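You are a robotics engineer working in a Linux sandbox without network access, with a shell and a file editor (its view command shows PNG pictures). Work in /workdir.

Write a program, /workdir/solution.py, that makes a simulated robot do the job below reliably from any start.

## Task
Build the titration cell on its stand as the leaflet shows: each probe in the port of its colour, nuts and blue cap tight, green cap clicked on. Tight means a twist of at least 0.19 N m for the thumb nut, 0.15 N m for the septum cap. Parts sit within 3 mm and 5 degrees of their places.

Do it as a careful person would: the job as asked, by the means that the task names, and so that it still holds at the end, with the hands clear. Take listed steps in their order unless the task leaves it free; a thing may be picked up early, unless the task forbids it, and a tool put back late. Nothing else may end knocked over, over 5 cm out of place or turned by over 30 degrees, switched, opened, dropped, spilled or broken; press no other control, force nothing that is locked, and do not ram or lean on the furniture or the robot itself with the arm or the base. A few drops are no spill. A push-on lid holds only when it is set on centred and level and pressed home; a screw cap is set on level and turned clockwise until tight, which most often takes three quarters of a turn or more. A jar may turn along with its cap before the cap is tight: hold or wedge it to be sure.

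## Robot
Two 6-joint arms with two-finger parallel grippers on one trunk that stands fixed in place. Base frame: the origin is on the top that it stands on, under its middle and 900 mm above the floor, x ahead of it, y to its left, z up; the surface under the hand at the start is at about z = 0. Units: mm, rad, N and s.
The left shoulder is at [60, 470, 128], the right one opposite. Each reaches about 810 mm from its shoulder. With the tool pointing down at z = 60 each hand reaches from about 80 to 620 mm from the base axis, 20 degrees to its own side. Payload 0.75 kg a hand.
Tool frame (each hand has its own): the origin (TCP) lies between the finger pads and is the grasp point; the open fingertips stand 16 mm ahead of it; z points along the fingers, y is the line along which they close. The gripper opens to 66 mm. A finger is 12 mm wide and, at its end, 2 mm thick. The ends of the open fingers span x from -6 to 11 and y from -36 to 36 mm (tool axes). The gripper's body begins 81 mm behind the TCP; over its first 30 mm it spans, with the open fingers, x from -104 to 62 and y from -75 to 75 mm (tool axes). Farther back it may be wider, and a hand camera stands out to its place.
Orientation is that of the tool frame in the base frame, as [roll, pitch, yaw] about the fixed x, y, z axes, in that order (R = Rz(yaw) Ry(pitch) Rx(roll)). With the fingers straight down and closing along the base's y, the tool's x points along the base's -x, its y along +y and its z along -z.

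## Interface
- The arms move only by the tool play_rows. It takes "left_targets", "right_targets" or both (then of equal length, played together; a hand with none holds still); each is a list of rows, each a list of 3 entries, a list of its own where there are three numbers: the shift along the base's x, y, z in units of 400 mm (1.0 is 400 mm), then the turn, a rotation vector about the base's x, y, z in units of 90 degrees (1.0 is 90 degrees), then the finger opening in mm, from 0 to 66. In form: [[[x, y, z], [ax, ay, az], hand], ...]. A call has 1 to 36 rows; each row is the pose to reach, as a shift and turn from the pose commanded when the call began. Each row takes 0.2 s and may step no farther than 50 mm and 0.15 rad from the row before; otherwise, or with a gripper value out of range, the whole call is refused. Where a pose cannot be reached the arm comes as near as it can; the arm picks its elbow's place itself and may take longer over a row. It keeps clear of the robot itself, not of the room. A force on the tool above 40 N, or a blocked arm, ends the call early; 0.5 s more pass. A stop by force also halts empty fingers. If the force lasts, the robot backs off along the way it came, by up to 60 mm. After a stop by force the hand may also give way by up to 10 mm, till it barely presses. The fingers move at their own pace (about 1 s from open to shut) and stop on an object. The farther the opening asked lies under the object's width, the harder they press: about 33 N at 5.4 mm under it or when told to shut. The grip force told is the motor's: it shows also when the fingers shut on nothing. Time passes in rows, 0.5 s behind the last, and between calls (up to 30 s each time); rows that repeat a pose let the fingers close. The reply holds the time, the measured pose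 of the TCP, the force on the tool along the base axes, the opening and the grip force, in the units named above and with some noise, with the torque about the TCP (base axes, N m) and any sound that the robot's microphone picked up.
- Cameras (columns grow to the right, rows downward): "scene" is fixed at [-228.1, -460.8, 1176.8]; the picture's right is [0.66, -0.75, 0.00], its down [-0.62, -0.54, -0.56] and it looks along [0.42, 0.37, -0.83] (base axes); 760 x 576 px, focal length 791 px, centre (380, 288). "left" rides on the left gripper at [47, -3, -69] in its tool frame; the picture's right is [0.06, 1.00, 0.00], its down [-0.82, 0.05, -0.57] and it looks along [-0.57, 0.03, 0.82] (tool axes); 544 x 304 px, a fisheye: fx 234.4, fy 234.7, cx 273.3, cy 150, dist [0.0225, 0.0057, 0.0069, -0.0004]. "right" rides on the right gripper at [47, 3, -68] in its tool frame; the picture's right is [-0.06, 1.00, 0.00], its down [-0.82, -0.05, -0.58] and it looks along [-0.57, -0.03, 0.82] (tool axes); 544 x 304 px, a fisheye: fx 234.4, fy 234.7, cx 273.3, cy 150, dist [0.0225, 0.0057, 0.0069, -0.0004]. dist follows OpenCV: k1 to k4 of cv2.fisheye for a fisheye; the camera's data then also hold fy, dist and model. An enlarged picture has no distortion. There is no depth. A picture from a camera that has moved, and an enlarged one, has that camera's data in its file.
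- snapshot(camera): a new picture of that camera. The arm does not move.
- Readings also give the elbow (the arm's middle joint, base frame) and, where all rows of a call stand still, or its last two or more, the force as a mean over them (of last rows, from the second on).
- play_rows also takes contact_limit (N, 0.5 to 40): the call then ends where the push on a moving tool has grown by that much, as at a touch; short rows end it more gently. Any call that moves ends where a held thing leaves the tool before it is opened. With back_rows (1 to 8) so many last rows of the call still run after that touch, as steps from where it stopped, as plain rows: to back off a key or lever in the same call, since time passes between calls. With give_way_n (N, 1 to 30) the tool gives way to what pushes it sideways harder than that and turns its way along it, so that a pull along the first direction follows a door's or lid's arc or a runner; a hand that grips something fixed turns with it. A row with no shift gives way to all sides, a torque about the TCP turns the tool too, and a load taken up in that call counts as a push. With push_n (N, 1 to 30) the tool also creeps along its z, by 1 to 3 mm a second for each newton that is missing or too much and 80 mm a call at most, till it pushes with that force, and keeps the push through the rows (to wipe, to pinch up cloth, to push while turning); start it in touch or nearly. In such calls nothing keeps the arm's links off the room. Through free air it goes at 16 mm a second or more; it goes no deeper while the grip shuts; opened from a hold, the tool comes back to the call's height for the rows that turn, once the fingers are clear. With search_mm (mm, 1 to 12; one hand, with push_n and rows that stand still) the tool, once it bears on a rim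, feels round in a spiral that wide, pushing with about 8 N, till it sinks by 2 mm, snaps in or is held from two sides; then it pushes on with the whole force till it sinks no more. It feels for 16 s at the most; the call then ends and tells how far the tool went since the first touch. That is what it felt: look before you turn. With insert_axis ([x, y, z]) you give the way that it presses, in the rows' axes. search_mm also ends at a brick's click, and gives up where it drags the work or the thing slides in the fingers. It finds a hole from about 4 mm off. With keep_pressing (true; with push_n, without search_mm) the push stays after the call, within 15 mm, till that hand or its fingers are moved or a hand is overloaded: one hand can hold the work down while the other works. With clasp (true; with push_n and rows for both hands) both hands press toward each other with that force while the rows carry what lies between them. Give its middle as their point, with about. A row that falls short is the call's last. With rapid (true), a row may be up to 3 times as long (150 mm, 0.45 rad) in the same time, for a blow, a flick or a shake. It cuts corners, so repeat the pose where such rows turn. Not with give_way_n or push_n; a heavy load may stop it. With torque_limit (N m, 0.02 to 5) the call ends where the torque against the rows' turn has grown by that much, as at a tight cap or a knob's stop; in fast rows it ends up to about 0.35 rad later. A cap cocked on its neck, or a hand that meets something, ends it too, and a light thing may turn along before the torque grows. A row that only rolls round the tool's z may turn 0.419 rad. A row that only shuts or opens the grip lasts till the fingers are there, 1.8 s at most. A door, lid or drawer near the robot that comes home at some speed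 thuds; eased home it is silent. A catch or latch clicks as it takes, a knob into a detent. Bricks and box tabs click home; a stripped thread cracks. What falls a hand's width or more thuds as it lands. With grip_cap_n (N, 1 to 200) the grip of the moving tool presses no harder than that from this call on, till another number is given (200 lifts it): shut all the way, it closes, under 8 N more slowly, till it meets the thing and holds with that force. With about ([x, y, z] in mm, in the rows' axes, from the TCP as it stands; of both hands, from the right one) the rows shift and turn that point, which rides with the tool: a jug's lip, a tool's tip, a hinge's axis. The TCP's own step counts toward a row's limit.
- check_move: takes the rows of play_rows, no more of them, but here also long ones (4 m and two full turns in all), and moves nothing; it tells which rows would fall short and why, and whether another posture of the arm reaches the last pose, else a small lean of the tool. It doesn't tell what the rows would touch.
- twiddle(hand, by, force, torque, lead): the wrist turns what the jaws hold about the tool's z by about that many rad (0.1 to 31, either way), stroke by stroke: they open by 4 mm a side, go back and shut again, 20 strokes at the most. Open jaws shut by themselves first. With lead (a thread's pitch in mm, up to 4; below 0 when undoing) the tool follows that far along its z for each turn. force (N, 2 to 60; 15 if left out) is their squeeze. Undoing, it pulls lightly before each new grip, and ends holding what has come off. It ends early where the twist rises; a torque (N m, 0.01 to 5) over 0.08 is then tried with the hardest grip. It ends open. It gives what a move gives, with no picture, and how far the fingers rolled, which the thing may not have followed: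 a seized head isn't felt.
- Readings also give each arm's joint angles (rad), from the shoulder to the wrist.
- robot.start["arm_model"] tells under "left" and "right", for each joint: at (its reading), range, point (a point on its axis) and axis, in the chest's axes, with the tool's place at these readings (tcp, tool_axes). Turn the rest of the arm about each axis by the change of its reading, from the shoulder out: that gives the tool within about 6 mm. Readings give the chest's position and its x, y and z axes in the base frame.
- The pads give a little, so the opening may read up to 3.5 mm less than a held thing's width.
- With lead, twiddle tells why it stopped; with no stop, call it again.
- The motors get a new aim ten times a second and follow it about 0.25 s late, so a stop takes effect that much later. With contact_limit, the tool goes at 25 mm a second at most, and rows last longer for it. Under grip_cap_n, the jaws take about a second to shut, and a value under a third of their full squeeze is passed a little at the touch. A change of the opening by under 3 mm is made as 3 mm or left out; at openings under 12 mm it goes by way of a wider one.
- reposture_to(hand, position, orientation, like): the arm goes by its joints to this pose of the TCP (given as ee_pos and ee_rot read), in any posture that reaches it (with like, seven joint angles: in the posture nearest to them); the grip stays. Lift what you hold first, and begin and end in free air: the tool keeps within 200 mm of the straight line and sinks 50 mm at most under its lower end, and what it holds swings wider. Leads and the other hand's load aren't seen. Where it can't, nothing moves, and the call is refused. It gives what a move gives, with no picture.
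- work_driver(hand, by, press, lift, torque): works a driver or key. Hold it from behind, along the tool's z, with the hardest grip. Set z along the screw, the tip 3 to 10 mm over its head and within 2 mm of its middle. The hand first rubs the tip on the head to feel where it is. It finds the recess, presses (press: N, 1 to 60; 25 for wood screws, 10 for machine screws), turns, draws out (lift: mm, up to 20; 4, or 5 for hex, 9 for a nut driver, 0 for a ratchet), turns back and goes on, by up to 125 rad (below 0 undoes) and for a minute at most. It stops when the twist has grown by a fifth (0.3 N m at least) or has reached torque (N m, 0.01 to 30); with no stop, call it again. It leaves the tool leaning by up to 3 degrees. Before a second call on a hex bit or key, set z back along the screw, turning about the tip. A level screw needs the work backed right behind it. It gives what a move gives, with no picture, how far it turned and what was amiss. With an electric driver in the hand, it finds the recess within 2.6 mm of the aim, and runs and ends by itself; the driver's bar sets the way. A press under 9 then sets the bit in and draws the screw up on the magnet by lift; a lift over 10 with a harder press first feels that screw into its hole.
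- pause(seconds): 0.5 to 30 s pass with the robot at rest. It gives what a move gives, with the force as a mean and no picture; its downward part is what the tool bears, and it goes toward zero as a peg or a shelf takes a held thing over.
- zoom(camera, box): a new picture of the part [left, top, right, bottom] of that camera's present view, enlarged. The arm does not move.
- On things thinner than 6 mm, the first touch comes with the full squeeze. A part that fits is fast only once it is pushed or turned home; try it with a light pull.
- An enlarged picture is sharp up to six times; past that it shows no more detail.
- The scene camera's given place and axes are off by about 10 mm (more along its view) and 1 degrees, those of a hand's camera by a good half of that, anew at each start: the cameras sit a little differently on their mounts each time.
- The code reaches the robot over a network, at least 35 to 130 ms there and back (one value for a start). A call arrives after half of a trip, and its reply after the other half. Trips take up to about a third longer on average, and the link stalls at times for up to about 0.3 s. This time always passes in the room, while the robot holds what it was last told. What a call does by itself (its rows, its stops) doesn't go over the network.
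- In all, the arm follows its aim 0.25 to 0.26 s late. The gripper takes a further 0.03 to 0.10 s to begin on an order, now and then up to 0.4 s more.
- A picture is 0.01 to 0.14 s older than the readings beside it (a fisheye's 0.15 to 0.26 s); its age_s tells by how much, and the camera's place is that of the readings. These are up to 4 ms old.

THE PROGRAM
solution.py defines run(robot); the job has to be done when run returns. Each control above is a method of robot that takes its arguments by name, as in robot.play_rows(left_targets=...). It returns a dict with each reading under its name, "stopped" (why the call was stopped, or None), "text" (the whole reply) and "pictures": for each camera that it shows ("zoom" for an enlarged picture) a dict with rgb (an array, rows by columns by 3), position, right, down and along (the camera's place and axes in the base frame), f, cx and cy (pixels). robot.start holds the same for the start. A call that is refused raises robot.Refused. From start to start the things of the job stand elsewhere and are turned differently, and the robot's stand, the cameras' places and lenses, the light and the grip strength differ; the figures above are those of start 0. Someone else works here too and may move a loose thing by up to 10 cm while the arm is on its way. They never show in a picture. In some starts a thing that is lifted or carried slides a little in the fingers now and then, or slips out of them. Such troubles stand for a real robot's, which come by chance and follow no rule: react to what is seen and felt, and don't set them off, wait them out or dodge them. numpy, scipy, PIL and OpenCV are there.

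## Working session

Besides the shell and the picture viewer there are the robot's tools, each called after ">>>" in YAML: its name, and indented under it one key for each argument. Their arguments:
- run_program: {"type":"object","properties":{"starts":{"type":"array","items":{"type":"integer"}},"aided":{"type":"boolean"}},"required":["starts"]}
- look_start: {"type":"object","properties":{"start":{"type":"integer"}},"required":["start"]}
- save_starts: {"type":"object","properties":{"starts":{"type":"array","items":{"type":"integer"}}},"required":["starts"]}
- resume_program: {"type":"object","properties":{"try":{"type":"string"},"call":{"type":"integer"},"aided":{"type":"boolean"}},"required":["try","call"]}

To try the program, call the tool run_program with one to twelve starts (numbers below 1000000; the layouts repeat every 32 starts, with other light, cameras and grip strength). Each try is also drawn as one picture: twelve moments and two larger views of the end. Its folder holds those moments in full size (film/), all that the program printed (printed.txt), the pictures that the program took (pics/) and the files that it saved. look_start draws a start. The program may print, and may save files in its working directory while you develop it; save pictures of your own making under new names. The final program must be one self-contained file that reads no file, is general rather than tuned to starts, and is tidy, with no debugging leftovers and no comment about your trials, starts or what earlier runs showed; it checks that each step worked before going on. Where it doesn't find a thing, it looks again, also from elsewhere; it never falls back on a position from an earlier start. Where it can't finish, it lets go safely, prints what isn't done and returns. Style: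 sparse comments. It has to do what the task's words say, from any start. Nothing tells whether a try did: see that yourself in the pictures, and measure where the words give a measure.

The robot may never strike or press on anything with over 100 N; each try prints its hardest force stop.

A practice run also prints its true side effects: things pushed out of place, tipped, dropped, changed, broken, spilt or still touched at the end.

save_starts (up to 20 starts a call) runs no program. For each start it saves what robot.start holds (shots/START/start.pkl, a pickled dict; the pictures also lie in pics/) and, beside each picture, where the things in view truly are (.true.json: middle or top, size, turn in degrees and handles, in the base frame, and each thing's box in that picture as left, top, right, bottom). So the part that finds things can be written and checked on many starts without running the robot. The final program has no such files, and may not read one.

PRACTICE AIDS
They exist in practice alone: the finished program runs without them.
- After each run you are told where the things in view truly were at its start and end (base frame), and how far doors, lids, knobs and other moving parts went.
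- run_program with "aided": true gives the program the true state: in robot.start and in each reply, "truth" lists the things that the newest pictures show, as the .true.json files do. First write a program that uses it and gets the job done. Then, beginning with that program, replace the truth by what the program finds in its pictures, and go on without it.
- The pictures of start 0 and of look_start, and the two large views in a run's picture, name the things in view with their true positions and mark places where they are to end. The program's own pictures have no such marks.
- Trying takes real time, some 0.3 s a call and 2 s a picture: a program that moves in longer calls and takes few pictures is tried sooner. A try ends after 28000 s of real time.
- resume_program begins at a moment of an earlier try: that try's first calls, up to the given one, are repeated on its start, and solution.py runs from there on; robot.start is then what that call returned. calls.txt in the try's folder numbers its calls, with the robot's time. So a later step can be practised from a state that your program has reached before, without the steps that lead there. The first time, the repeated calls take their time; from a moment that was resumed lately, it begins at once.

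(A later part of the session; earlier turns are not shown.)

>>> run_program:
  starts: [67,68,79,81,64,65,70,71,73,76,77,82]
  aided: true

```text
start 67: the program ran to its end; ended at 1510 s after 867 calls; force stops 0; side effects: none; picture: runs/037_start67/film.png
truly, at the start (base frame, mm): cell stirrer stand middle [709.0, -124.0, 77.0], turned -100.0 degrees; centring ring middle [390.0, -239.0, 8.0], turned -123.0 degrees; glass titration cell middle [736.0, -300.0, 41.0], turned -177.0 degrees; stirring cross middle [487.0, -179.0, 6.0], turned -105.0 degrees; seal ring middle [583.0, -406.0, 6.0], turned 101.0 degrees; cell head middle [418.0, -394.0, 16.0], turned 174.0 degrees; rubber septum middle [539.0, 89.0, 11.0], turned -127.0 degrees; drying tube middle [482.0, 142.0, 101.0], turned 83.0 degrees; platinum electrode middle [495.0, 241.0, 67.0], turned 83.0 degrees; dosing tip middle [489.0, 192.0, 63.0], turned 83.0 degrees; drain tube middle [476.0, 93.0, 63.0], turned 83.0 degrees; thumb nut middle [553.0, -113.0, 9.0], turned 96.0 degrees; thumb nut middle [377.0, 204.0, 9.0], turned -38.0 degrees; thumb nut middle [461.0, -50.0, 9.0], turned 37.0 degrees; septum cap middle [392.0, -32.0, 11.0], turned 78.0 degrees; vent cap middle [396.0, -109.0, 10.0], turned 50.0 degrees
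truly, at the end (base frame, mm): cell stirrer stand middle [486.0, -386.0, 77.0], turned -104.0 degrees; centring ring middle [487.0, -386.0, 46.0], turned -126.0 degrees; glass titration cell middle [488.0, -387.0, 79.0], turned -5.0 degrees; stirring cross middle [488.0, -385.0, 48.0], turned 166.0 degrees; cell head middle [498.0, -390.0, 141.0], turned -105.0 degrees; rubber septum middle [486.0, -387.0, 157.0], turned -141.0 degrees; drying tube middle [511.0, -372.0, 166.0], turned 47.0 degrees; platinum electrode middle [501.0, -413.0, 132.0], turned 142.0 degrees; dosing tip middle [470.0, -361.0, 128.0], turned 32.0 degrees; drain tube middle [460.0, -402.0, 128.0], turned 33.0 degrees; thumb nut middle [468.0, -323.0, 148.0], turned 143.0 degrees; thumb nut middle [440.0, -434.0, 147.0], turned -172.0 degrees; thumb nut middle [550.0, -403.0, 148.0], turned -9.0 degrees; septum cap middle [486.0, -387.0, 156.0], turned 18.0 degrees; vent cap middle [511.0, -372.0, 207.0], turned 22.0 degrees
The cell is built.
calls 867 cpu 54 real 2207

start 68: the program ran to its end; ended at 1616 s after 940 calls; force stops 0; side effects: none; picture: runs/037_start68/film.png
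truly, at the start (base frame, mm): cell stirrer stand middle [545.0, -100.0, 77.0], turned 90.0 degrees; centring ring middle [384.0, -143.0, 8.0], turned 30.0 degrees; glass titration cell middle [423.0, -276.0, 41.0], turned 153.0 degrees; stirring cross middle [702.0, 66.0, 6.0], turned -68.0 degrees; seal ring middle [678.0, -423.0, 6.0], turned 115.0 degrees; cell head middle [443.0, -458.0, 16.0], turned 134.0 degrees; rubber septum middle [417.0, -12.0, 7.0], turned 1.0 degrees; drying tube middle [430.0, 120.0, 101.0], turned 90.0 degrees; platinum electrode middle [430.0, 220.0, 67.0], turned 90.0 degrees; dosing tip middle [430.0, 170.0, 63.0], turned 90.0 degrees; drain tube middle [430.0, 70.0, 63.0], turned 90.0 degrees; thumb nut middle [643.0, -265.0, 9.0], turned -146.0 degrees; thumb nut middle [558.0, 267.0, 13.0], turned -103.0 degrees; thumb nut middle [382.0, 353.0, 9.0], turned -107.0 degrees; septum cap middle [316.0, 136.0, 11.0], turned 75.0 degrees; vent cap middle [356.0, -49.0, 10.0], turned 63.0 degrees
truly, at the end (base frame, mm): cell stirrer stand middle [436.0, -252.0, 77.0], turned 141.0 degrees; centring ring middle [436.0, -253.0, 46.0], turned 20.0 degrees; glass titration cell middle [437.0, -253.0, 79.0], turned 174.0 degrees; stirring cross middle [435.0, -254.0, 48.0], turned 171.0 degrees; seal ring middle [437.0, -253.0, 119.0], turned 168.0 degrees; cell head middle [428.0, -262.0, 141.0], turned 141.0 degrees; rubber septum middle [436.0, -253.0, 157.0], turned 0.0 degrees; drying tube middle [439.0, -282.0, 166.0], turned 51.0 degrees; platinum electrode middle [406.0, -256.0, 132.0], turned 66.0 degrees; dosing tip middle [466.0, -249.0, 128.0], turned 21.0 degrees; drain tube middle [433.0, -223.0, 128.0], turned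 129.0 degrees; thumb nut middle [395.0, -304.0, 148.0], turned -72.0 degrees; thumb nut middle [501.0, -263.0, 148.0], turned -126.0 degrees; thumb nut middle [413.0, -191.0, 147.0], turned 168.0 degrees; septum cap middle [436.0, -253.0, 156.0], turned 37.0 degrees; vent cap middle [439.0, -282.0, 207.0], turned 24.0 degrees
The cell is built.
calls 940 cpu 57 real 2178

start 79: the program ran to its end; ended at 1618 s after 930 calls; force stops 0; side effects: none; picture: runs/037_start79/film.png
truly, at the start (base frame, mm): cell stirrer stand middle [730.0, -148.0, 77.0], turned -104.0 degrees; centring ring middle [428.0, -310.0, 8.0], turned -75.0 degrees; glass titration cell middle [390.0, -163.0, 41.0], turned 54.0 degrees; stirring cross middle [621.0, 217.0, 9.0], turned 142.0 degrees; seal ring middle [677.0, -441.0, 6.0], turned -108.0 degrees; cell head middle [470.0, -523.0, 16.0], turned -146.0 degrees; rubber septum middle [583.0, -138.0, 7.0], turned -115.0 degrees; drying tube middle [416.0, 117.0, 101.0], turned 87.0 degrees; platinum electrode middle [421.0, 217.0, 67.0], turned 87.0 degrees; dosing tip middle [418.0, 167.0, 63.0], turned 87.0 degrees; drain tube middle [414.0, 67.0, 63.0], turned 87.0 degrees; thumb nut middle [556.0, 342.0, 9.0], turned 84.0 degrees; thumb nut middle [505.0, 253.0, 13.0], turned -43.0 degrees; thumb nut middle [656.0, 125.0, 9.0], turned -2.0 degrees; septum cap middle [471.0, 153.0, 15.0], turned 5.0 degrees; vent cap middle [448.0, 335.0, 10.0], turned 79.0 degrees
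truly, at the end (base frame, mm): cell stirrer stand middle [476.0, -279.0, 77.0], turned -130.0 degrees; centring ring middle [476.0, -279.0, 46.0], turned -73.0 degrees; glass titration cell middle [475.0, -279.0, 79.0], turned 18.0 degrees; stirring cross middle [477.0, -278.0, 48.0], turned 50.0 degrees; seal ring middle [476.0, -280.0, 119.0], turned -58.0 degrees; cell head middle [486.0, -287.0, 141.0], turned -130.0 degrees; drying tube middle [506.0, -276.0, 166.0], turned 35.0 degrees; platinum electrode middle [478.0, -309.0, 132.0], turned 81.0 degrees; dosing tip middle [473.0, -250.0, 128.0], turned 2.0 degrees; drain tube middle [446.0, -282.0, 128.0], turned 50.0 degrees; thumb nut middle [415.0, -302.0, 147.0], turned -106.0 degrees; thumb nut middle [488.0, -214.0, 147.0], turned -151.0 degrees; thumb nut middle [527.0, -321.0, 148.0], turned -15.0 degrees; septum cap middle [476.0, -279.0, 156.0], turned 89.0 degrees; vent cap middle [506.0, -276.0, 207.0], turned -157.0 degrees
The cell is built.
calls 930 cpu 52 real 2234

start 81: the program ran to its end; ended at 1718 s after 1007 calls; force stops 0; side effects: none; picture: runs/037_start81/film.png
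truly, at the start (base frame, mm): cell stirrer stand middle [646.0, 14.0, 77.0], turned 2.0 degrees; centring ring middle [390.0, -155.0, 8.0], turned -38.0 degrees; glass titration cell middle [724.0, -181.0, 41.0], turned 43.0 degrees; stirring cross middle [397.0, -1.0, 6.0], turned 56.0 degrees; seal ring middle [692.0, -382.0, 6.0], turned -107.0 degrees; cell head middle [406.0, -414.0, 16.0], turned -41.0 degrees; rubber septum middle [534.0, 336.0, 11.0], turned 38.0 degrees; drying tube middle [430.0, 220.0, 101.0], turned 90.0 degrees; platinum electrode middle [430.0, 320.0, 67.0], turned 90.0 degrees; dosing tip middle [430.0, 270.0, 63.0], turned 90.0 degrees; drain tube middle [430.0, 170.0, 63.0], turned 90.0 degrees; thumb nut middle [221.0, 225.0, 9.0], turned 45.0 degrees; thumb nut middle [459.0, -11.0, 9.0], turned -65.0 degrees; thumb nut middle [511.0, 125.0, 13.0], turned -103.0 degrees; septum cap middle [568.0, 472.0, 11.0], turned -162.0 degrees; vent cap middle [315.0, 326.0, 10.0], turned -88.0 degrees
truly, at the end (base frame, mm): cell stirrer stand middle [432.0, -240.0, 77.0], turned 29.0 degrees; centring ring middle [433.0, -241.0, 46.0], turned -25.0 degrees; glass titration cell middle [433.0, -240.0, 79.0], turned -177.0 degrees; stirring cross middle [433.0, -239.0, 48.0], turned 0.0 degrees; cell head middle [426.0, -230.0, 141.0], turned 29.0 degrees; rubber septum middle [432.0, -241.0, 157.0], turned -8.0 degrees; drying tube middle [403.0, -232.0, 166.0], turned 60.0 degrees; platinum electrode middle [440.0, -212.0, 132.0], turned 106.0 degrees; dosing tip middle [424.0, -269.0, 128.0], turned 30.0 degrees; drain tube middle [460.0, -248.0, 128.0], turned 44.0 degrees; thumb nut middle [498.0, -241.0, 147.0], turned -132.0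 degrees; thumb nut middle [400.0, -183.0, 148.0], turned 104.0 degrees; thumb nut middle [398.0, -297.0, 148.0], turned -42.0 degrees; septum cap middle [432.0, -240.0, 156.0], turned 107.0 degrees; vent cap middle [403.0, -232.0, 207.0], turned -27.0 degrees
The cell is built.
calls 1007 cpu 58 real 2294

start 64: the program ran to its end; ended at 1492 s after 837 calls; force stops 0; side effects: none; picture: runs/037_start64/film.png
truly, at the start (base frame, mm): cell stirrer stand middle [424.0, 162.0, 77.0], turned 167.0 degrees; centring ring middle [255.0, 153.0, 8.0], turned -71.0 degrees; glass titration cell middle [170.0, 322.0, 41.0], turned -117.0 degrees; stirring cross middle [361.0, -236.0, 8.0], turned -178.0 degrees; seal ring middle [299.0, 481.0, 6.0], turned 94.0 degrees; cell head middle [473.0, 504.0, 16.0], turned 111.0 degrees; rubber septum middle [184.0, -289.0, 7.0], turned -110.0 degrees; drying tube middle [412.0, -74.0, 101.0], turned -93.0 degrees; platinum electrode middle [407.0, -174.0, 67.0], turned -93.0 degrees; dosing tip middle [409.0, -124.0, 63.0], turned -93.0 degrees; drain tube middle [414.0, -24.0, 63.0], turned -93.0 degrees; thumb nut middle [262.0, -265.0, 9.0], turned 75.0 degrees; thumb nut middle [605.0, -212.0, 9.0], turned 133.0 degrees; thumb nut middle [355.0, -156.0, 13.0], turned 99.0 degrees; septum cap middle [290.0, 41.0, 13.0], turned -113.0 degrees; vent cap middle [71.0, -138.0, 10.0], turned 128.0 degrees
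truly, at the end (base frame, mm): cell stirrer stand middle [423.0, 161.0, 77.0], turned 166.0 degrees; centring ring middle [423.0, 160.0, 46.0], turned -56.0 degrees; glass titration cell middle [423.0, 159.0, 79.0], turned -107.0 degrees; stirring cross middle [423.0, 159.0, 48.0], turned -12.0 degrees; seal ring middle [423.0, 158.0, 119.0], turned 69.0 degrees; cell head middle [419.0, 149.0, 141.0], turned 166.0 degrees; rubber septum middle [422.0, 161.0, 157.0], turned -19.0 degrees; drying tube middle [437.0, 135.0, 166.0], turned -74.0 degrees; platinum electrode middle [396.0, 146.0, 132.0], turned -45.0 degrees; dosing tip middle [448.0, 176.0, 128.0], turned -124.0 degrees; drain tube middle [407.0, 187.0, 128.0], turned -58.0 degrees; thumb nut middle [375.0, 207.0, 147.0], turned -3.0 degrees; thumb nut middle [486.0, 179.0, 148.0], turned -141.0 degrees; thumb nut middle [406.0, 97.0, 148.0], turned 132.0 degrees; septum cap middle [422.0, 161.0, 156.0], turned -108.0 degrees; vent cap middle [437.0, 135.0, 207.0], turned 100.0 degrees
The cell is built.
calls 837 cpu 41 real 2004

start 65: the program ran to its end; ended at 1200 s after 690 calls; force stops 0; side effects: none; picture: runs/037_start65/film.png
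truly, at the start (base frame, mm): cell stirrer stand middle [271.0, 177.0, 77.0], turned -88.0 degrees; centring ring middle [402.0, 342.0, 8.0], turned -102.0 degrees; glass titration cell middle [119.0, 302.0, 41.0], turned 87.0 degrees; stirring cross middle [525.0, -226.0, 6.0], turned 74.0 degrees; seal ring middle [214.0, 567.0, 6.0], turned 103.0 degrees; cell head middle [388.0, 509.0, 16.0], turned 91.0 degrees; rubber septum middle [528.0, 129.0, 7.0], turned 14.0 degrees; drying tube middle [410.0, -65.0, 101.0], turned -89.0 degrees; platinum electrode middle [412.0, -165.0, 67.0], turned -89.0 degrees; dosing tip middle [411.0, -115.0, 63.0], turned -89.0 degrees; drain tube middle [410.0, -15.0, 63.0], turned -89.0 degrees; thumb nut middle [425.0, 230.0, 9.0], turned 57.0 degrees; thumb nut middle [82.0, -9.0, 9.0], turned 109.0 degrees; thumb nut middle [423.0, -302.0, 9.0], turned -2.0 degrees; septum cap middle [212.0, -143.0, 13.0], turned 132.0 degrees; vent cap middle [266.0, -134.0, 14.0], turned 8.0 degrees
truly, at the end (base frame, mm): cell stirrer stand middle [271.0, 179.0, 77.0], turned -88.0 degrees; centring ring middle [272.0, 179.0, 46.0], turned -146.0 degrees; glass titration cell middle [272.0, 178.0, 79.0], turned 100.0 degrees; stirring cross middle [272.0, 180.0, 48.0], turned 61.0 degrees; seal ring middle [271.0, 179.0, 119.0], turned 95.0 degrees; cell head middle [283.0, 179.0, 141.0], turned -88.0 degrees; rubber septum middle [271.0, 179.0, 157.0], turned -14.0 degrees; drying tube middle [291.0, 200.0, 166.0], turned -89.0 degrees; platinum electrode middle [293.0, 158.0, 132.0], turned 47.0 degrees; dosing tip middle [249.0, 199.0, 128.0], turned -88.0 degrees; drain tube middle [250.0, 157.0, 128.0], turned -167.0 degrees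; thumb nut middle [337.0, 181.0, 148.0], turned 101.0 degrees; thumb nut middle [236.0, 234.0, 148.0], turned -64.0 degrees; thumb nut middle [240.0, 120.0, 147.0], turned -119.0 degrees; septum cap middle [271.0, 178.0, 156.0], turned -171.0 degrees; vent cap middle [291.0, 200.0, 207.0], turned 21.0 degrees
The cell is built.
calls 690 cpu 36 real 1698

start 70: the program ran to its end; ended at 1231 s after 718 calls; force stops 0; side effects: none; picture: runs/037_start70/film.png
truly, at the start (base frame, mm): cell stirrer stand middle [305.0, 150.0, 77.0], turned -90.0 degrees; centring ring middle [486.0, 228.0, 8.0], turned 145.0 degrees; glass titration cell middle [172.0, 347.0, 41.0], turned 89.0 degrees; stirring cross middle [341.0, -199.0, 10.0], turned 69.0 degrees; seal ring middle [281.0, 564.0, 6.0], turned -20.0 degrees; cell head middle [454.0, 439.0, 16.0], turned -85.0 degrees; rubber septum middle [329.0, -122.0, 11.0], turned -134.0 degrees; drying tube middle [420.0, -70.0, 101.0], turned -90.0 degrees; platinum electrode middle [420.0, -170.0, 67.0], turned -90.0 degrees; dosing tip middle [420.0, -120.0, 63.0], turned -90.0 degrees; drain tube middle [420.0, -20.0, 63.0], turned -90.0 degrees; thumb nut middle [320.0, 302.0, 9.0], turned -142.0 degrees; thumb nut middle [231.0, -160.0, 13.0], turned 73.0 degrees; thumb nut middle [367.0, 4.0, 13.0], turned 34.0 degrees; septum cap middle [507.0, -85.0, 11.0], turned 49.0 degrees; vent cap middle [296.0, -302.0, 10.0], turned -118.0 degrees
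truly, at the end (base frame, mm): cell stirrer stand middle [306.0, 152.0, 77.0], turned -90.0 degrees; centring ring middle [308.0, 151.0, 46.0], turned 112.0 degrees; glass titration cell middle [309.0, 151.0, 79.0], turned 66.0 degrees; stirring cross middle [309.0, 151.0, 48.0], turned 179.0 degrees; seal ring middle [308.0, 152.0, 119.0], turned -92.0 degrees; cell head middle [319.0, 151.0, 141.0], turned -90.0 degrees; rubber septum middle [306.0, 152.0, 157.0], turned -121.0 degrees; drying tube middle [328.0, 173.0, 166.0], turned -75.0 degrees; platinum electrode middle [328.0, 130.0, 132.0], turned 45.0 degrees; dosing tip middle [286.0, 173.0, 128.0], turned -75.0 degrees; drain tube middle [286.0, 131.0, 128.0], turned -170.0 degrees; thumb nut middle [274.0, 209.0, 148.0], turned -83.0 degrees; thumb nut middle [273.0, 95.0, 147.0], turned -31.0 degrees; thumb nut middle [372.0, 152.0, 148.0], turned 36.0 degrees; septum cap middle [307.0, 151.0, 156.0], turned -12.0 degrees; vent cap middle [328.0, 173.0, 207.0], turned -43.0 degrees
The cell is built.
calls 718 cpu 39 real 1742

start 71: the program ran to its end; ended at 1351 s after 756 calls; force stops 0; side effects: none; picture: runs/037_start71/film.png
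truly, at the start (base frame, mm): cell stirrer stand middle [286.0, -42.0, 77.0], turned -177.0 degrees; centring ring middle [473.0, -64.0, 8.0], turned 98.0 degrees; glass titration cell middle [236.0, 148.0, 41.0], turned 94.0 degrees; stirring cross middle [628.0, -345.0, 6.0], turned -140.0 degrees; seal ring middle [97.0, 304.0, 6.0], turned -105.0 degrees; cell head middle [544.0, 295.0, 16.0], turned -17.0 degrees; rubber septum middle [415.0, 42.0, 7.0], turned 147.0 degrees; drying tube middle [427.0, -276.0, 101.0], turned -91.0 degrees; platinum electrode middle [425.0, -376.0, 67.0], turned -91.0 degrees; dosing tip middle [426.0, -326.0, 63.0], turned -91.0 degrees; drain tube middle [428.0, -226.0, 63.0], turned -91.0 degrees; thumb nut middle [227.0, -409.0, 9.0], turned -85.0 degrees; thumb nut middle [87.0, -328.0, 9.0], turned 76.0 degrees; thumb nut middle [55.0, -185.0, 9.0], turned -60.0 degrees; septum cap middle [330.0, -217.0, 15.0], turned 20.0 degrees; vent cap middle [179.0, -170.0, 10.0], turned 79.0 degrees
truly, at the end (base frame, mm): cell stirrer stand middle [242.0, 26.0, 77.0], turned 158.0 degrees; centring ring middle [242.0, 25.0, 46.0], turned 125.0 degrees; glass titration cell middle [243.0, 25.0, 79.0], turned 125.0 degrees; cell head middle [236.0, 15.0, 141.0], turned 158.0 degrees; rubber septum middle [241.0, 26.0, 157.0], turned 124.0 degrees; drying tube middle [252.0, -2.0, 166.0], turned 34.0 degrees; platinum electrode middle [213.0, 14.0, 132.0], turned -36.0 degrees; dosing tip middle [269.0, 37.0, 128.0], turned -89.0 degrees; drain tube middle [229.0, 53.0, 128.0], turned -19.0 degrees; thumb nut middle [201.0, 78.0, 147.0], turned 22.0 degrees; thumb nut middle [307.0, 35.0, 148.0], turned -68.0 degrees; thumb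 nut middle [217.0, -35.0, 148.0], turned -142.0 degrees; septum cap middle [241.0, 26.0, 156.0], turned 13.0 degrees; vent cap middle [252.0, -2.0, 207.0], turned 75.0 degrees
The cell is built.
calls 756 cpu 42 real 1939

start 73: the program ran to its end; ended at 1231 s after 706 calls; force stops 0; side effects: none; picture: runs/037_start73/film.png
truly, at the start (base frame, mm): cell stirrer stand middle [333.0, 141.0, 77.0], turned -89.0 degrees; centring ring middle [486.0, 177.0, 8.0], turned -5.0 degrees; glass titration cell middle [245.0, 340.0, 41.0], turned -67.0 degrees; stirring cross middle [274.0, -185.0, 10.0], turned 5.0 degrees; seal ring middle [213.0, 528.0, 6.0], turned 110.0 degrees; cell head middle [461.0, 489.0, 16.0], turned -41.0 degrees; rubber septum middle [175.0, -80.0, 7.0], turned -116.0 degrees; drying tube middle [420.0, -70.0, 101.0], turned -90.0 degrees; platinum electrode middle [420.0, -170.0, 67.0], turned -90.0 degrees; dosing tip middle [420.0, -120.0, 63.0], turned -90.0 degrees; drain tube middle [420.0, -20.0, 63.0], turned -90.0 degrees; thumb nut middle [345.0, -17.0, 13.0], turned -36.0 degrees; thumb nut middle [143.0, -130.0, 9.0], turned -173.0 degrees; thumb nut middle [382.0, -139.0, 13.0], turned 113.0 degrees; septum cap middle [510.0, 77.0, 11.0], turned 87.0 degrees; vent cap middle [549.0, -123.0, 10.0], turned -123.0 degrees
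truly, at the end (base frame, mm): cell stirrer stand middle [332.0, 141.0, 77.0], turned -89.0 degrees; centring ring middle [333.0, 141.0, 46.0], turned -39.0 degrees; glass titration cell middle [334.0, 141.0, 79.0], turned -83.0 degrees; stirring cross middle [333.0, 141.0, 48.0], turned -178.0 degrees; seal ring middle [334.0, 141.0, 119.0], turned 81.0 degrees; cell head middle [344.0, 142.0, 141.0], turned -89.0 degrees; rubber septum middle [332.0, 142.0, 157.0], turned -55.0 degrees; drying tube middle [353.0, 163.0, 166.0], turned -75.0 degrees; platinum electrode middle [353.0, 121.0, 132.0], turned 50.0 degrees; dosing tip middle [310.0, 163.0, 128.0], turned -75.0 degrees; drain tube middle [311.0, 120.0, 128.0], turned -11.0 degrees; thumb nut middle [398.0, 142.0, 148.0], turned -172.0 degrees; thumb nut middle [300.0, 84.0, 147.0], turned 41.0 degrees; thumb nut middle [298.0, 198.0, 148.0], turned 151.0 degrees; septum cap middle [332.0, 141.0, 156.0], turned 71.0 degrees; vent cap middle [352.0, 163.0, 207.0], turned -18.0 degrees
The cell is built.
calls 706 cpu 38 real 1771

start 76: the program ran to its end; ended at 500 s after 293 calls; force stops 0; side effects: none; picture: runs/037_start76/film.png
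truly, at the start (base frame, mm): cell stirrer stand middle [279.0, 44.0, 77.0], turned -80.0 degrees; centring ring middle [366.0, 289.0, 8.0], turned 55.0 degrees; glass titration cell middle [89.0, 126.0, 41.0], turned -66.0 degrees; stirring cross middle [450.0, 181.0, 6.0], turned 27.0 degrees; seal ring middle [239.0, 475.0, 6.0], turned 92.0 degrees; cell head middle [567.0, 393.0, 16.0], turned 2.0 degrees; rubber septum middle [194.0, -191.0, 7.0], turned -180.0 degrees; drying tube middle [427.0, -165.0, 101.0], turned -90.0 degrees; platinum electrode middle [428.0, -265.0, 67.0], turned -90.0 degrees; dosing tip middle [427.0, -215.0, 63.0], turned -90.0 degrees; drain tube middle [427.0, -115.0, 63.0], turned -90.0 degrees; thumb nut middle [263.0, -92.0, 13.0], turned 63.0 degrees; thumb nut middle [381.0, -144.0, 13.0], turned -78.0 degrees; thumb nut middle [205.0, -277.0, 9.0], turned -50.0 degrees; septum cap middle [384.0, -407.0, 11.0], turned -121.0 degrees; vent cap middle [483.0, 10.0, 10.0], turned 167.0 degrees
truly, at the end (base frame, mm): cell stirrer stand middle [280.0, 45.0, 77.0], turned -80.0 degrees; centring ring middle [280.0, 43.0, 46.0], turned 32.0 degrees; glass titration cell middle [281.0, 44.0, 79.0], turned 65.0 degrees; stirring cross middle [280.0, 44.0, 48.0], turned -23.0 degrees; seal ring middle [281.0, 44.0, 119.0], turned 34.0 degrees; cell head middle [292.0, 47.0, 141.0], turned -80.0 degrees; rubber septum middle [194.0, -191.0, 7.0], turned -180.0 degrees; drying tube middle [427.0, -165.0, 101.0], turned -90.0 degrees; platinum electrode middle [428.0, -265.0, 67.0], turned -90.0 degrees; dosing tip middle [427.0, -215.0, 63.0], turned -90.0 degrees; drain tube middle [427.0, -115.0, 63.0], turned -90.0 degrees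; thumb nut middle [263.0, -92.0, 13.0], turned 63.0 degrees; thumb nut middle [381.0, -144.0, 13.0], turned -78.0 degrees; thumb nut middle [345.0, 56.0, 148.0], turned -28.0 degrees; septum cap middle [384.0, -407.0, 11.0], turned -121.0 degrees; vent cap middle [483.0, 10.0, 10.0], turned 167.0 degrees
Stopped: no arm can bring the nut to its place
Not done: nut, nut, nut, septum, blue cap, drain tube, dosing tip, electrode, drying tube, green cap
calls 293 cpu 34 real 626

start 77: the program ran to its end; ended at 1152 s after 700 calls; force stops 0; side effects: none; picture: runs/037_start77/film.png
truly, at the start (base frame, mm): cell stirrer stand middle [255.0, 203.0, 77.0], turned 90.0 degrees; centring ring middle [429.0, 346.0, 8.0], turned 116.0 degrees; glass titration cell middle [273.0, 374.0, 41.0], turned 173.0 degrees; stirring cross middle [414.0, 26.0, 8.0], turned -98.0 degrees; seal ring middle [233.0, 522.0, 6.0], turned -103.0 degrees; cell head middle [413.0, 529.0, 16.0], turned 76.0 degrees; rubber septum middle [483.0, 87.0, 7.0], turned 133.0 degrees; drying tube middle [370.0, -20.0, 101.0], turned -90.0 degrees; platinum electrode middle [370.0, -120.0, 67.0], turned -90.0 degrees; dosing tip middle [370.0, -70.0, 63.0], turned -90.0 degrees; drain tube middle [370.0, 30.0, 63.0], turned -90.0 degrees; thumb nut middle [487.0, 153.0, 9.0], turned 66.0 degrees; thumb nut middle [164.0, -180.0, 9.0], turned 114.0 degrees; thumb nut middle [116.0, 84.0, 9.0], turned 84.0 degrees; septum cap middle [474.0, 215.0, 11.0], turned -164.0 degrees; vent cap middle [129.0, -78.0, 10.0], turned 93.0 degrees
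truly, at the end (base frame, mm): cell stirrer stand middle [255.0, 206.0, 77.0], turned 90.0 degrees; centring ring middle [255.0, 206.0, 46.0], turned 130.0 degrees; glass titration cell middle [255.0, 205.0, 79.0], turned 144.0 degrees; stirring cross middle [255.0, 206.0, 48.0], turned -63.0 degrees; seal ring middle [256.0, 206.0, 119.0], turned 165.0 degrees; cell head middle [242.0, 206.0, 141.0], turned 90.0 degrees; rubber septum middle [255.0, 207.0, 157.0], turned 133.0 degrees; drying tube middle [234.0, 185.0, 166.0], turned -93.0 degrees; platinum electrode middle [233.0, 228.0, 132.0], turned -91.0 degrees; dosing tip middle [276.0, 185.0, 128.0], turned -44.0 degrees; drain tube middle [276.0, 228.0, 128.0], turned -135.0 degrees; thumb nut middle [288.0, 149.0, 148.0], turned 126.0 degrees; thumb nut middle [288.0, 263.0, 147.0], turned 17.0 degrees; thumb nut middle [189.0, 206.0, 148.0], turned -77.0 degrees; septum cap middle [255.0, 206.0, 156.0], turned -165.0 degrees; vent cap middle [234.0, 185.0, 207.0], turned -178.0 degrees
The cell is built.
calls 700 cpu 41 real 1745

start 82: the program ran to its end; ended at 404 s after 204 calls; force stops 0; side effects: none; picture: runs/037_start82/film.png
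truly, at the start (base frame, mm): cell stirrer stand middle [220.0, 151.0, 77.0], turned -93.0 degrees; centring ring middle [419.0, 231.0, 8.0], turned 74.0 degrees; glass titration cell middle [268.0, 328.0, 41.0], turned 58.0 degrees; stirring cross middle [19.0, -86.0, 6.0], turned 88.0 degrees; seal ring middle [234.0, 527.0, 6.0], turned -9.0 degrees; cell head middle [528.0, 464.0, 16.0], turned -136.0 degrees; rubber septum middle [448.0, -16.0, 7.0], turned 140.0 degrees; drying tube middle [370.0, -70.0, 101.0], turned -90.0 degrees; platinum electrode middle [370.0, -170.0, 67.0], turned -90.0 degrees; dosing tip middle [370.0, -120.0, 63.0], turned -90.0 degrees; drain tube middle [370.0, -20.0, 63.0], turned -90.0 degrees; thumb nut middle [402.0, 124.0, 9.0], turned -10.0 degrees; thumb nut middle [98.0, -72.0, 9.0], turned -58.0 degrees; thumb nut middle [101.0, -205.0, 9.0], turned 151.0 degrees; septum cap middle [304.0, -143.0, 15.0], turned -116.0 degrees; vent cap middle [238.0, -192.0, 14.0], turned -27.0 degrees
truly, at the end (base frame, mm): cell stirrer stand middle [220.0, 151.0, 77.0], turned -93.0 degrees; centring ring middle [219.0, 150.0, 46.0], turned 39.0 degrees; glass titration cell middle [219.0, 150.0, 79.0], turned 28.0 degrees; stirring cross middle [19.0, -86.0, 6.0], turned 88.0 degrees; seal ring middle [234.0, 527.0, 6.0], turned -9.0 degrees; cell head middle [528.0, 464.0, 16.0], turned -136.0 degrees; rubber septum middle [448.0, -16.0, 7.0], turned 140.0 degrees; drying tube middle [370.0, -70.0, 101.0], turned -90.0 degrees; platinum electrode middle [370.0, -170.0, 67.0], turned -90.0 degrees; dosing tip middle [370.0, -120.0, 63.0], turned -90.0 degrees; drain tube middle [370.0, -20.0, 63.0], turned -90.0 degrees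; thumb nut middle [402.0, 124.0, 9.0], turned -10.0 degrees; thumb nut middle [98.0, -72.0, 9.0], turned -58.0 degrees; thumb nut middle [101.0, -205.0, 9.0], turned 151.0 degrees; septum cap middle [304.0, -143.0, 15.0], turned -116.0 degrees; vent cap middle [238.0, -192.0, 14.0], turned -27.0 degrees
Stopped: no arm can bring the cross to its place
Not done: cross, seal ring, head, nut, nut, nut, septum, blue cap, drain tube, dosing tip, electrode, drying tube, green cap
calls 204 cpu 39 real 456
```

```bash
cd /workdir; bash dev/sm.sh 037_start76 037_start82; grep -E "found|STEP" runs/037_start76/log.txt | cut -c1-200; grep -E "found|STEP" runs/037_start82/log.txt | cut -c1-200
```

```text
== 037_start76: Stopped: no arm can bring the nut to its place Not done: nut, nut, nut, septum, blue cap, drain tube, dosing tip, electrode, drying tube, green cap calls 293 cpu 34 real 626 
; 39 centring ring l12 e-0 s-1.1 <-+ t0.2 a0.2 z-0.6>; 66 glass l33 e9 [90 FEEL 6.51] e-3 s-4.1 <+. t0.1 a1.5 z-0.1>; 97 cross l13 s1.5 <+. t1.2 a0.4 z-0.6>; 125 seal ring l0 s-0.2 <+. t0.2 a1.0 z-0.8>; 153 head l0 e13 s13.1 <++ t0.1 a0.3 z14.4>; 177 head l0 e12 s12.0 <++ t0.1 a0.4 z-0.7>; 191 nut r24 e2 s-1.6; 216 nut l0 T5.55 F [263 trouble no arm can bring the nut to its place] [290 SKIPPED nut no arm can bring the nut to its place]
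== 037_start82: Stopped: no arm can bring the cross to its place Not done: cross, seal ring, head, nut, nut, nut, septum, blue cap, drain tube, dosing tip, electrode, drying tube, green cap calls 204 cpu 39 real 456 
; 40 centring ring l12 e3 s-1.0 <++ t0.2 a0.7 z-0.5>; 67 glass l0 e0 s-0.6 <+. t0.1 a1.3 z-0.6>; 91 cross r40 [102 FIND cross] [103 RECOVER cross False] [108 trouble the cross was not where it had been]; 108 cross r45 [115 FIND cross] [116 RECOVER cross False] [139 trouble the cross was not where it had been]; 139 cross r40 [150 FIND cross] [151 RECOVER cross False] [173 trouble the cross was not where it had been]; 173 cross r45 [184 FIND cross] [185 RECOVER cross False] [197 trouble the cross was not where it had been] [198 trouble no arm can bring the cross to its place] [203 SKIPPED cross no arm can bring the cross to its place]
  6 found head [592.12 403.05  16.  ] true [567. 393.  16.] tilt0 z[0.0, 32.0] est-true [25.1 10.  -0. ]
  6 found seal ring [245.27 492.44   6.01] true [239. 475.   6.] tilt0 z[0.0, 12.0] est-true [ 6.3 17.4  0. ]
  6 found centring ring [371.4  306.61   8.  ] true [366. 289.   8.] tilt0 z[0.0, 16.0] est-true [ 5.4 17.6  0. ]
  6 found glass [ 93.15 140.12  40.66] true [ 89. 126.  41.] tilt0 z[0.0, 82.0] est-true [ 4.1 14.1 -0.3]
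  6 found blue cap [ 390.7  -398.07   10.6 ] true [ 384. -407.   11.] tilt0 z[0.0, 21.0] est-true [ 6.7  8.9 -0.4]
  6 found septum [ 199.02 -181.25    7.  ] true [ 194. -191.    7.] tilt0 z[0.0, 14.0] est-true [ 5.   9.7 -0. ]
  6 found nut [ 209.33 -267.38    8.5 ] true [ 205. -277.    9.] tilt0 z[0.0, 17.0] est-true [ 4.3  9.6 -0.5]
  6 found cross [453.62 196.96   5.75] true [450. 181.   6.] tilt0 z[0.0, 12.0] est-true [ 3.6 16.  -0.3]
 12 found nut [ 792.84 -165.45    8.5 ] true [ 381. -144.   13.] tilt0 z[4.0, 21.0] est-true [411.8 -21.4  -4.5]
 18 found rack [ 343.38 -191.27   37.29] 
 18 found green cap [479.09  10.13   9.49] true [483.  10.  10.] tilt0 z[0.0, 19.0] est-true [-3.9  0.1 -0.5]
 18 found nut [850.64  35.25   8.49] true [ 381. -144.   13.] tilt0 z[4.0, 21.0] est-true [469.6 179.2  -4.5]
 22 found stand [274.82  43.4   76.59] true [279.  44.  77.] tilt0 z[0.0, 153.0] est-true [-4.2 -0.6 -0.4]
 32 found nut [781.4  462.78   8.5 ] true [ 381. -144.   13.] tilt0 z[4.0, 21.0] est-true [400.4 606.8  -4.5]
 34 found nut [851.18 118.53   8.5 ] true [ 381. -144.   13.] tilt0 z[4.0, 21.0] est-true [470.2 262.5  -4.5]
 39 STEP centring ring real 127 cpu 19
 66 STEP glass real 175 cpu 21
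 97 STEP cross real 241 cpu 23
125 STEP seal ring real 288 cpu 24
153 STEP head real 336 cpu 26
191 STEP nut real 400 cpu 27
260 STEP nut real 586 cpu 29
  7 found stand [227.16 164.05  76.5 ] true [220. 151.  77.] tilt0 z[0.0, 153.0] est-true [ 7.2 13.1 -0.5]
  7 found rack [297.38 -85.5   37.26] 
  7 found head [535.73 481.55  15.99] true [528. 464.  16.] tilt0 z[0.0, 32.0] est-true [ 7.7 17.6 -0. ]
  7 found seal ring [235.25 535.97   6.01] true [234. 527.   6.] tilt0 z[0.0, 12.0] est-true [1.2 9.  0. ]
  7 found centring ring [424.68 241.42   8.  ] true [419. 231.   8.] tilt0 z[0.0, 16.0] est-true [ 5.7 10.4 -0. ]
  7 found glass [271.73 336.38  40.65] true [268. 328.  41.] tilt0 z[0.0, 82.0] est-true [ 3.7  8.4 -0.3]
  7 found septum [458.07  -5.48   7.  ] true [448. -16.   7.] tilt0 z[0.0, 14.0] est-true [10.1 10.5 -0. ]
  7 found nut [409.16 134.     8.5 ] true [402. 124.   9.] tilt0 z[0.0, 17.0] est-true [ 7.2 10.  -0.5]
  9 found blue cap [ 311.37 -132.11   14.6 ] true [ 304. -143.   15.] tilt0 z[4.0, 25.0] est-true [ 7.4 10.9 -0.4]
  9 found green cap [ 246.01 -182.06   13.5 ] true [ 238. -192.   14.] tilt0 z[4.0, 23.0] est-true [ 8.   9.9 -0.5]
 21 found nut [ 109.61 -206.85    8.5 ] true [ 101. -205.    9.] tilt0 z[0.0, 17.0] est-true [ 8.6 -1.9 -0.5]
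 21 found nut [105.26 -73.86   8.5 ] true [ 98. -72.   9.] tilt0 z[0.0, 17.0] est-true [ 7.3 -1.9 -0.5]
 21 found cross [ 25.96 -88.99   5.74] true [ 19. -86.   6.] tilt0 z[0.0, 12.0] est-true [ 7.  -3.  -0.3]
 40 STEP centring ring real 118 cpu 16
 67 STEP glass real 167 cpu 18
 91 STEP cross real 210 cpu 19
108 found cross [ 21.06 -89.23   5.74] true [ 19. -86.   6.] tilt0 z[0.0, 12.0] est-true [ 2.1 -3.2 -0.3]
139 found cross [ 19.94 -88.98   5.74] true [ 19. -86.   6.] tilt0 z[0.0, 12.0] est-true [ 0.9 -3.  -0.3]
173 found cross [ 20.72 -89.26   5.74] true [ 19. -86.   6.] tilt0 z[0.0, 12.0] est-true [ 1.7 -3.3 -0.3]
197 found cross [ 901.93 -642.17    5.75] true [ 19. -86.   6.] tilt0 z[0.0, 12.0] est-true [ 882.9 -556.2   -0.3]
```

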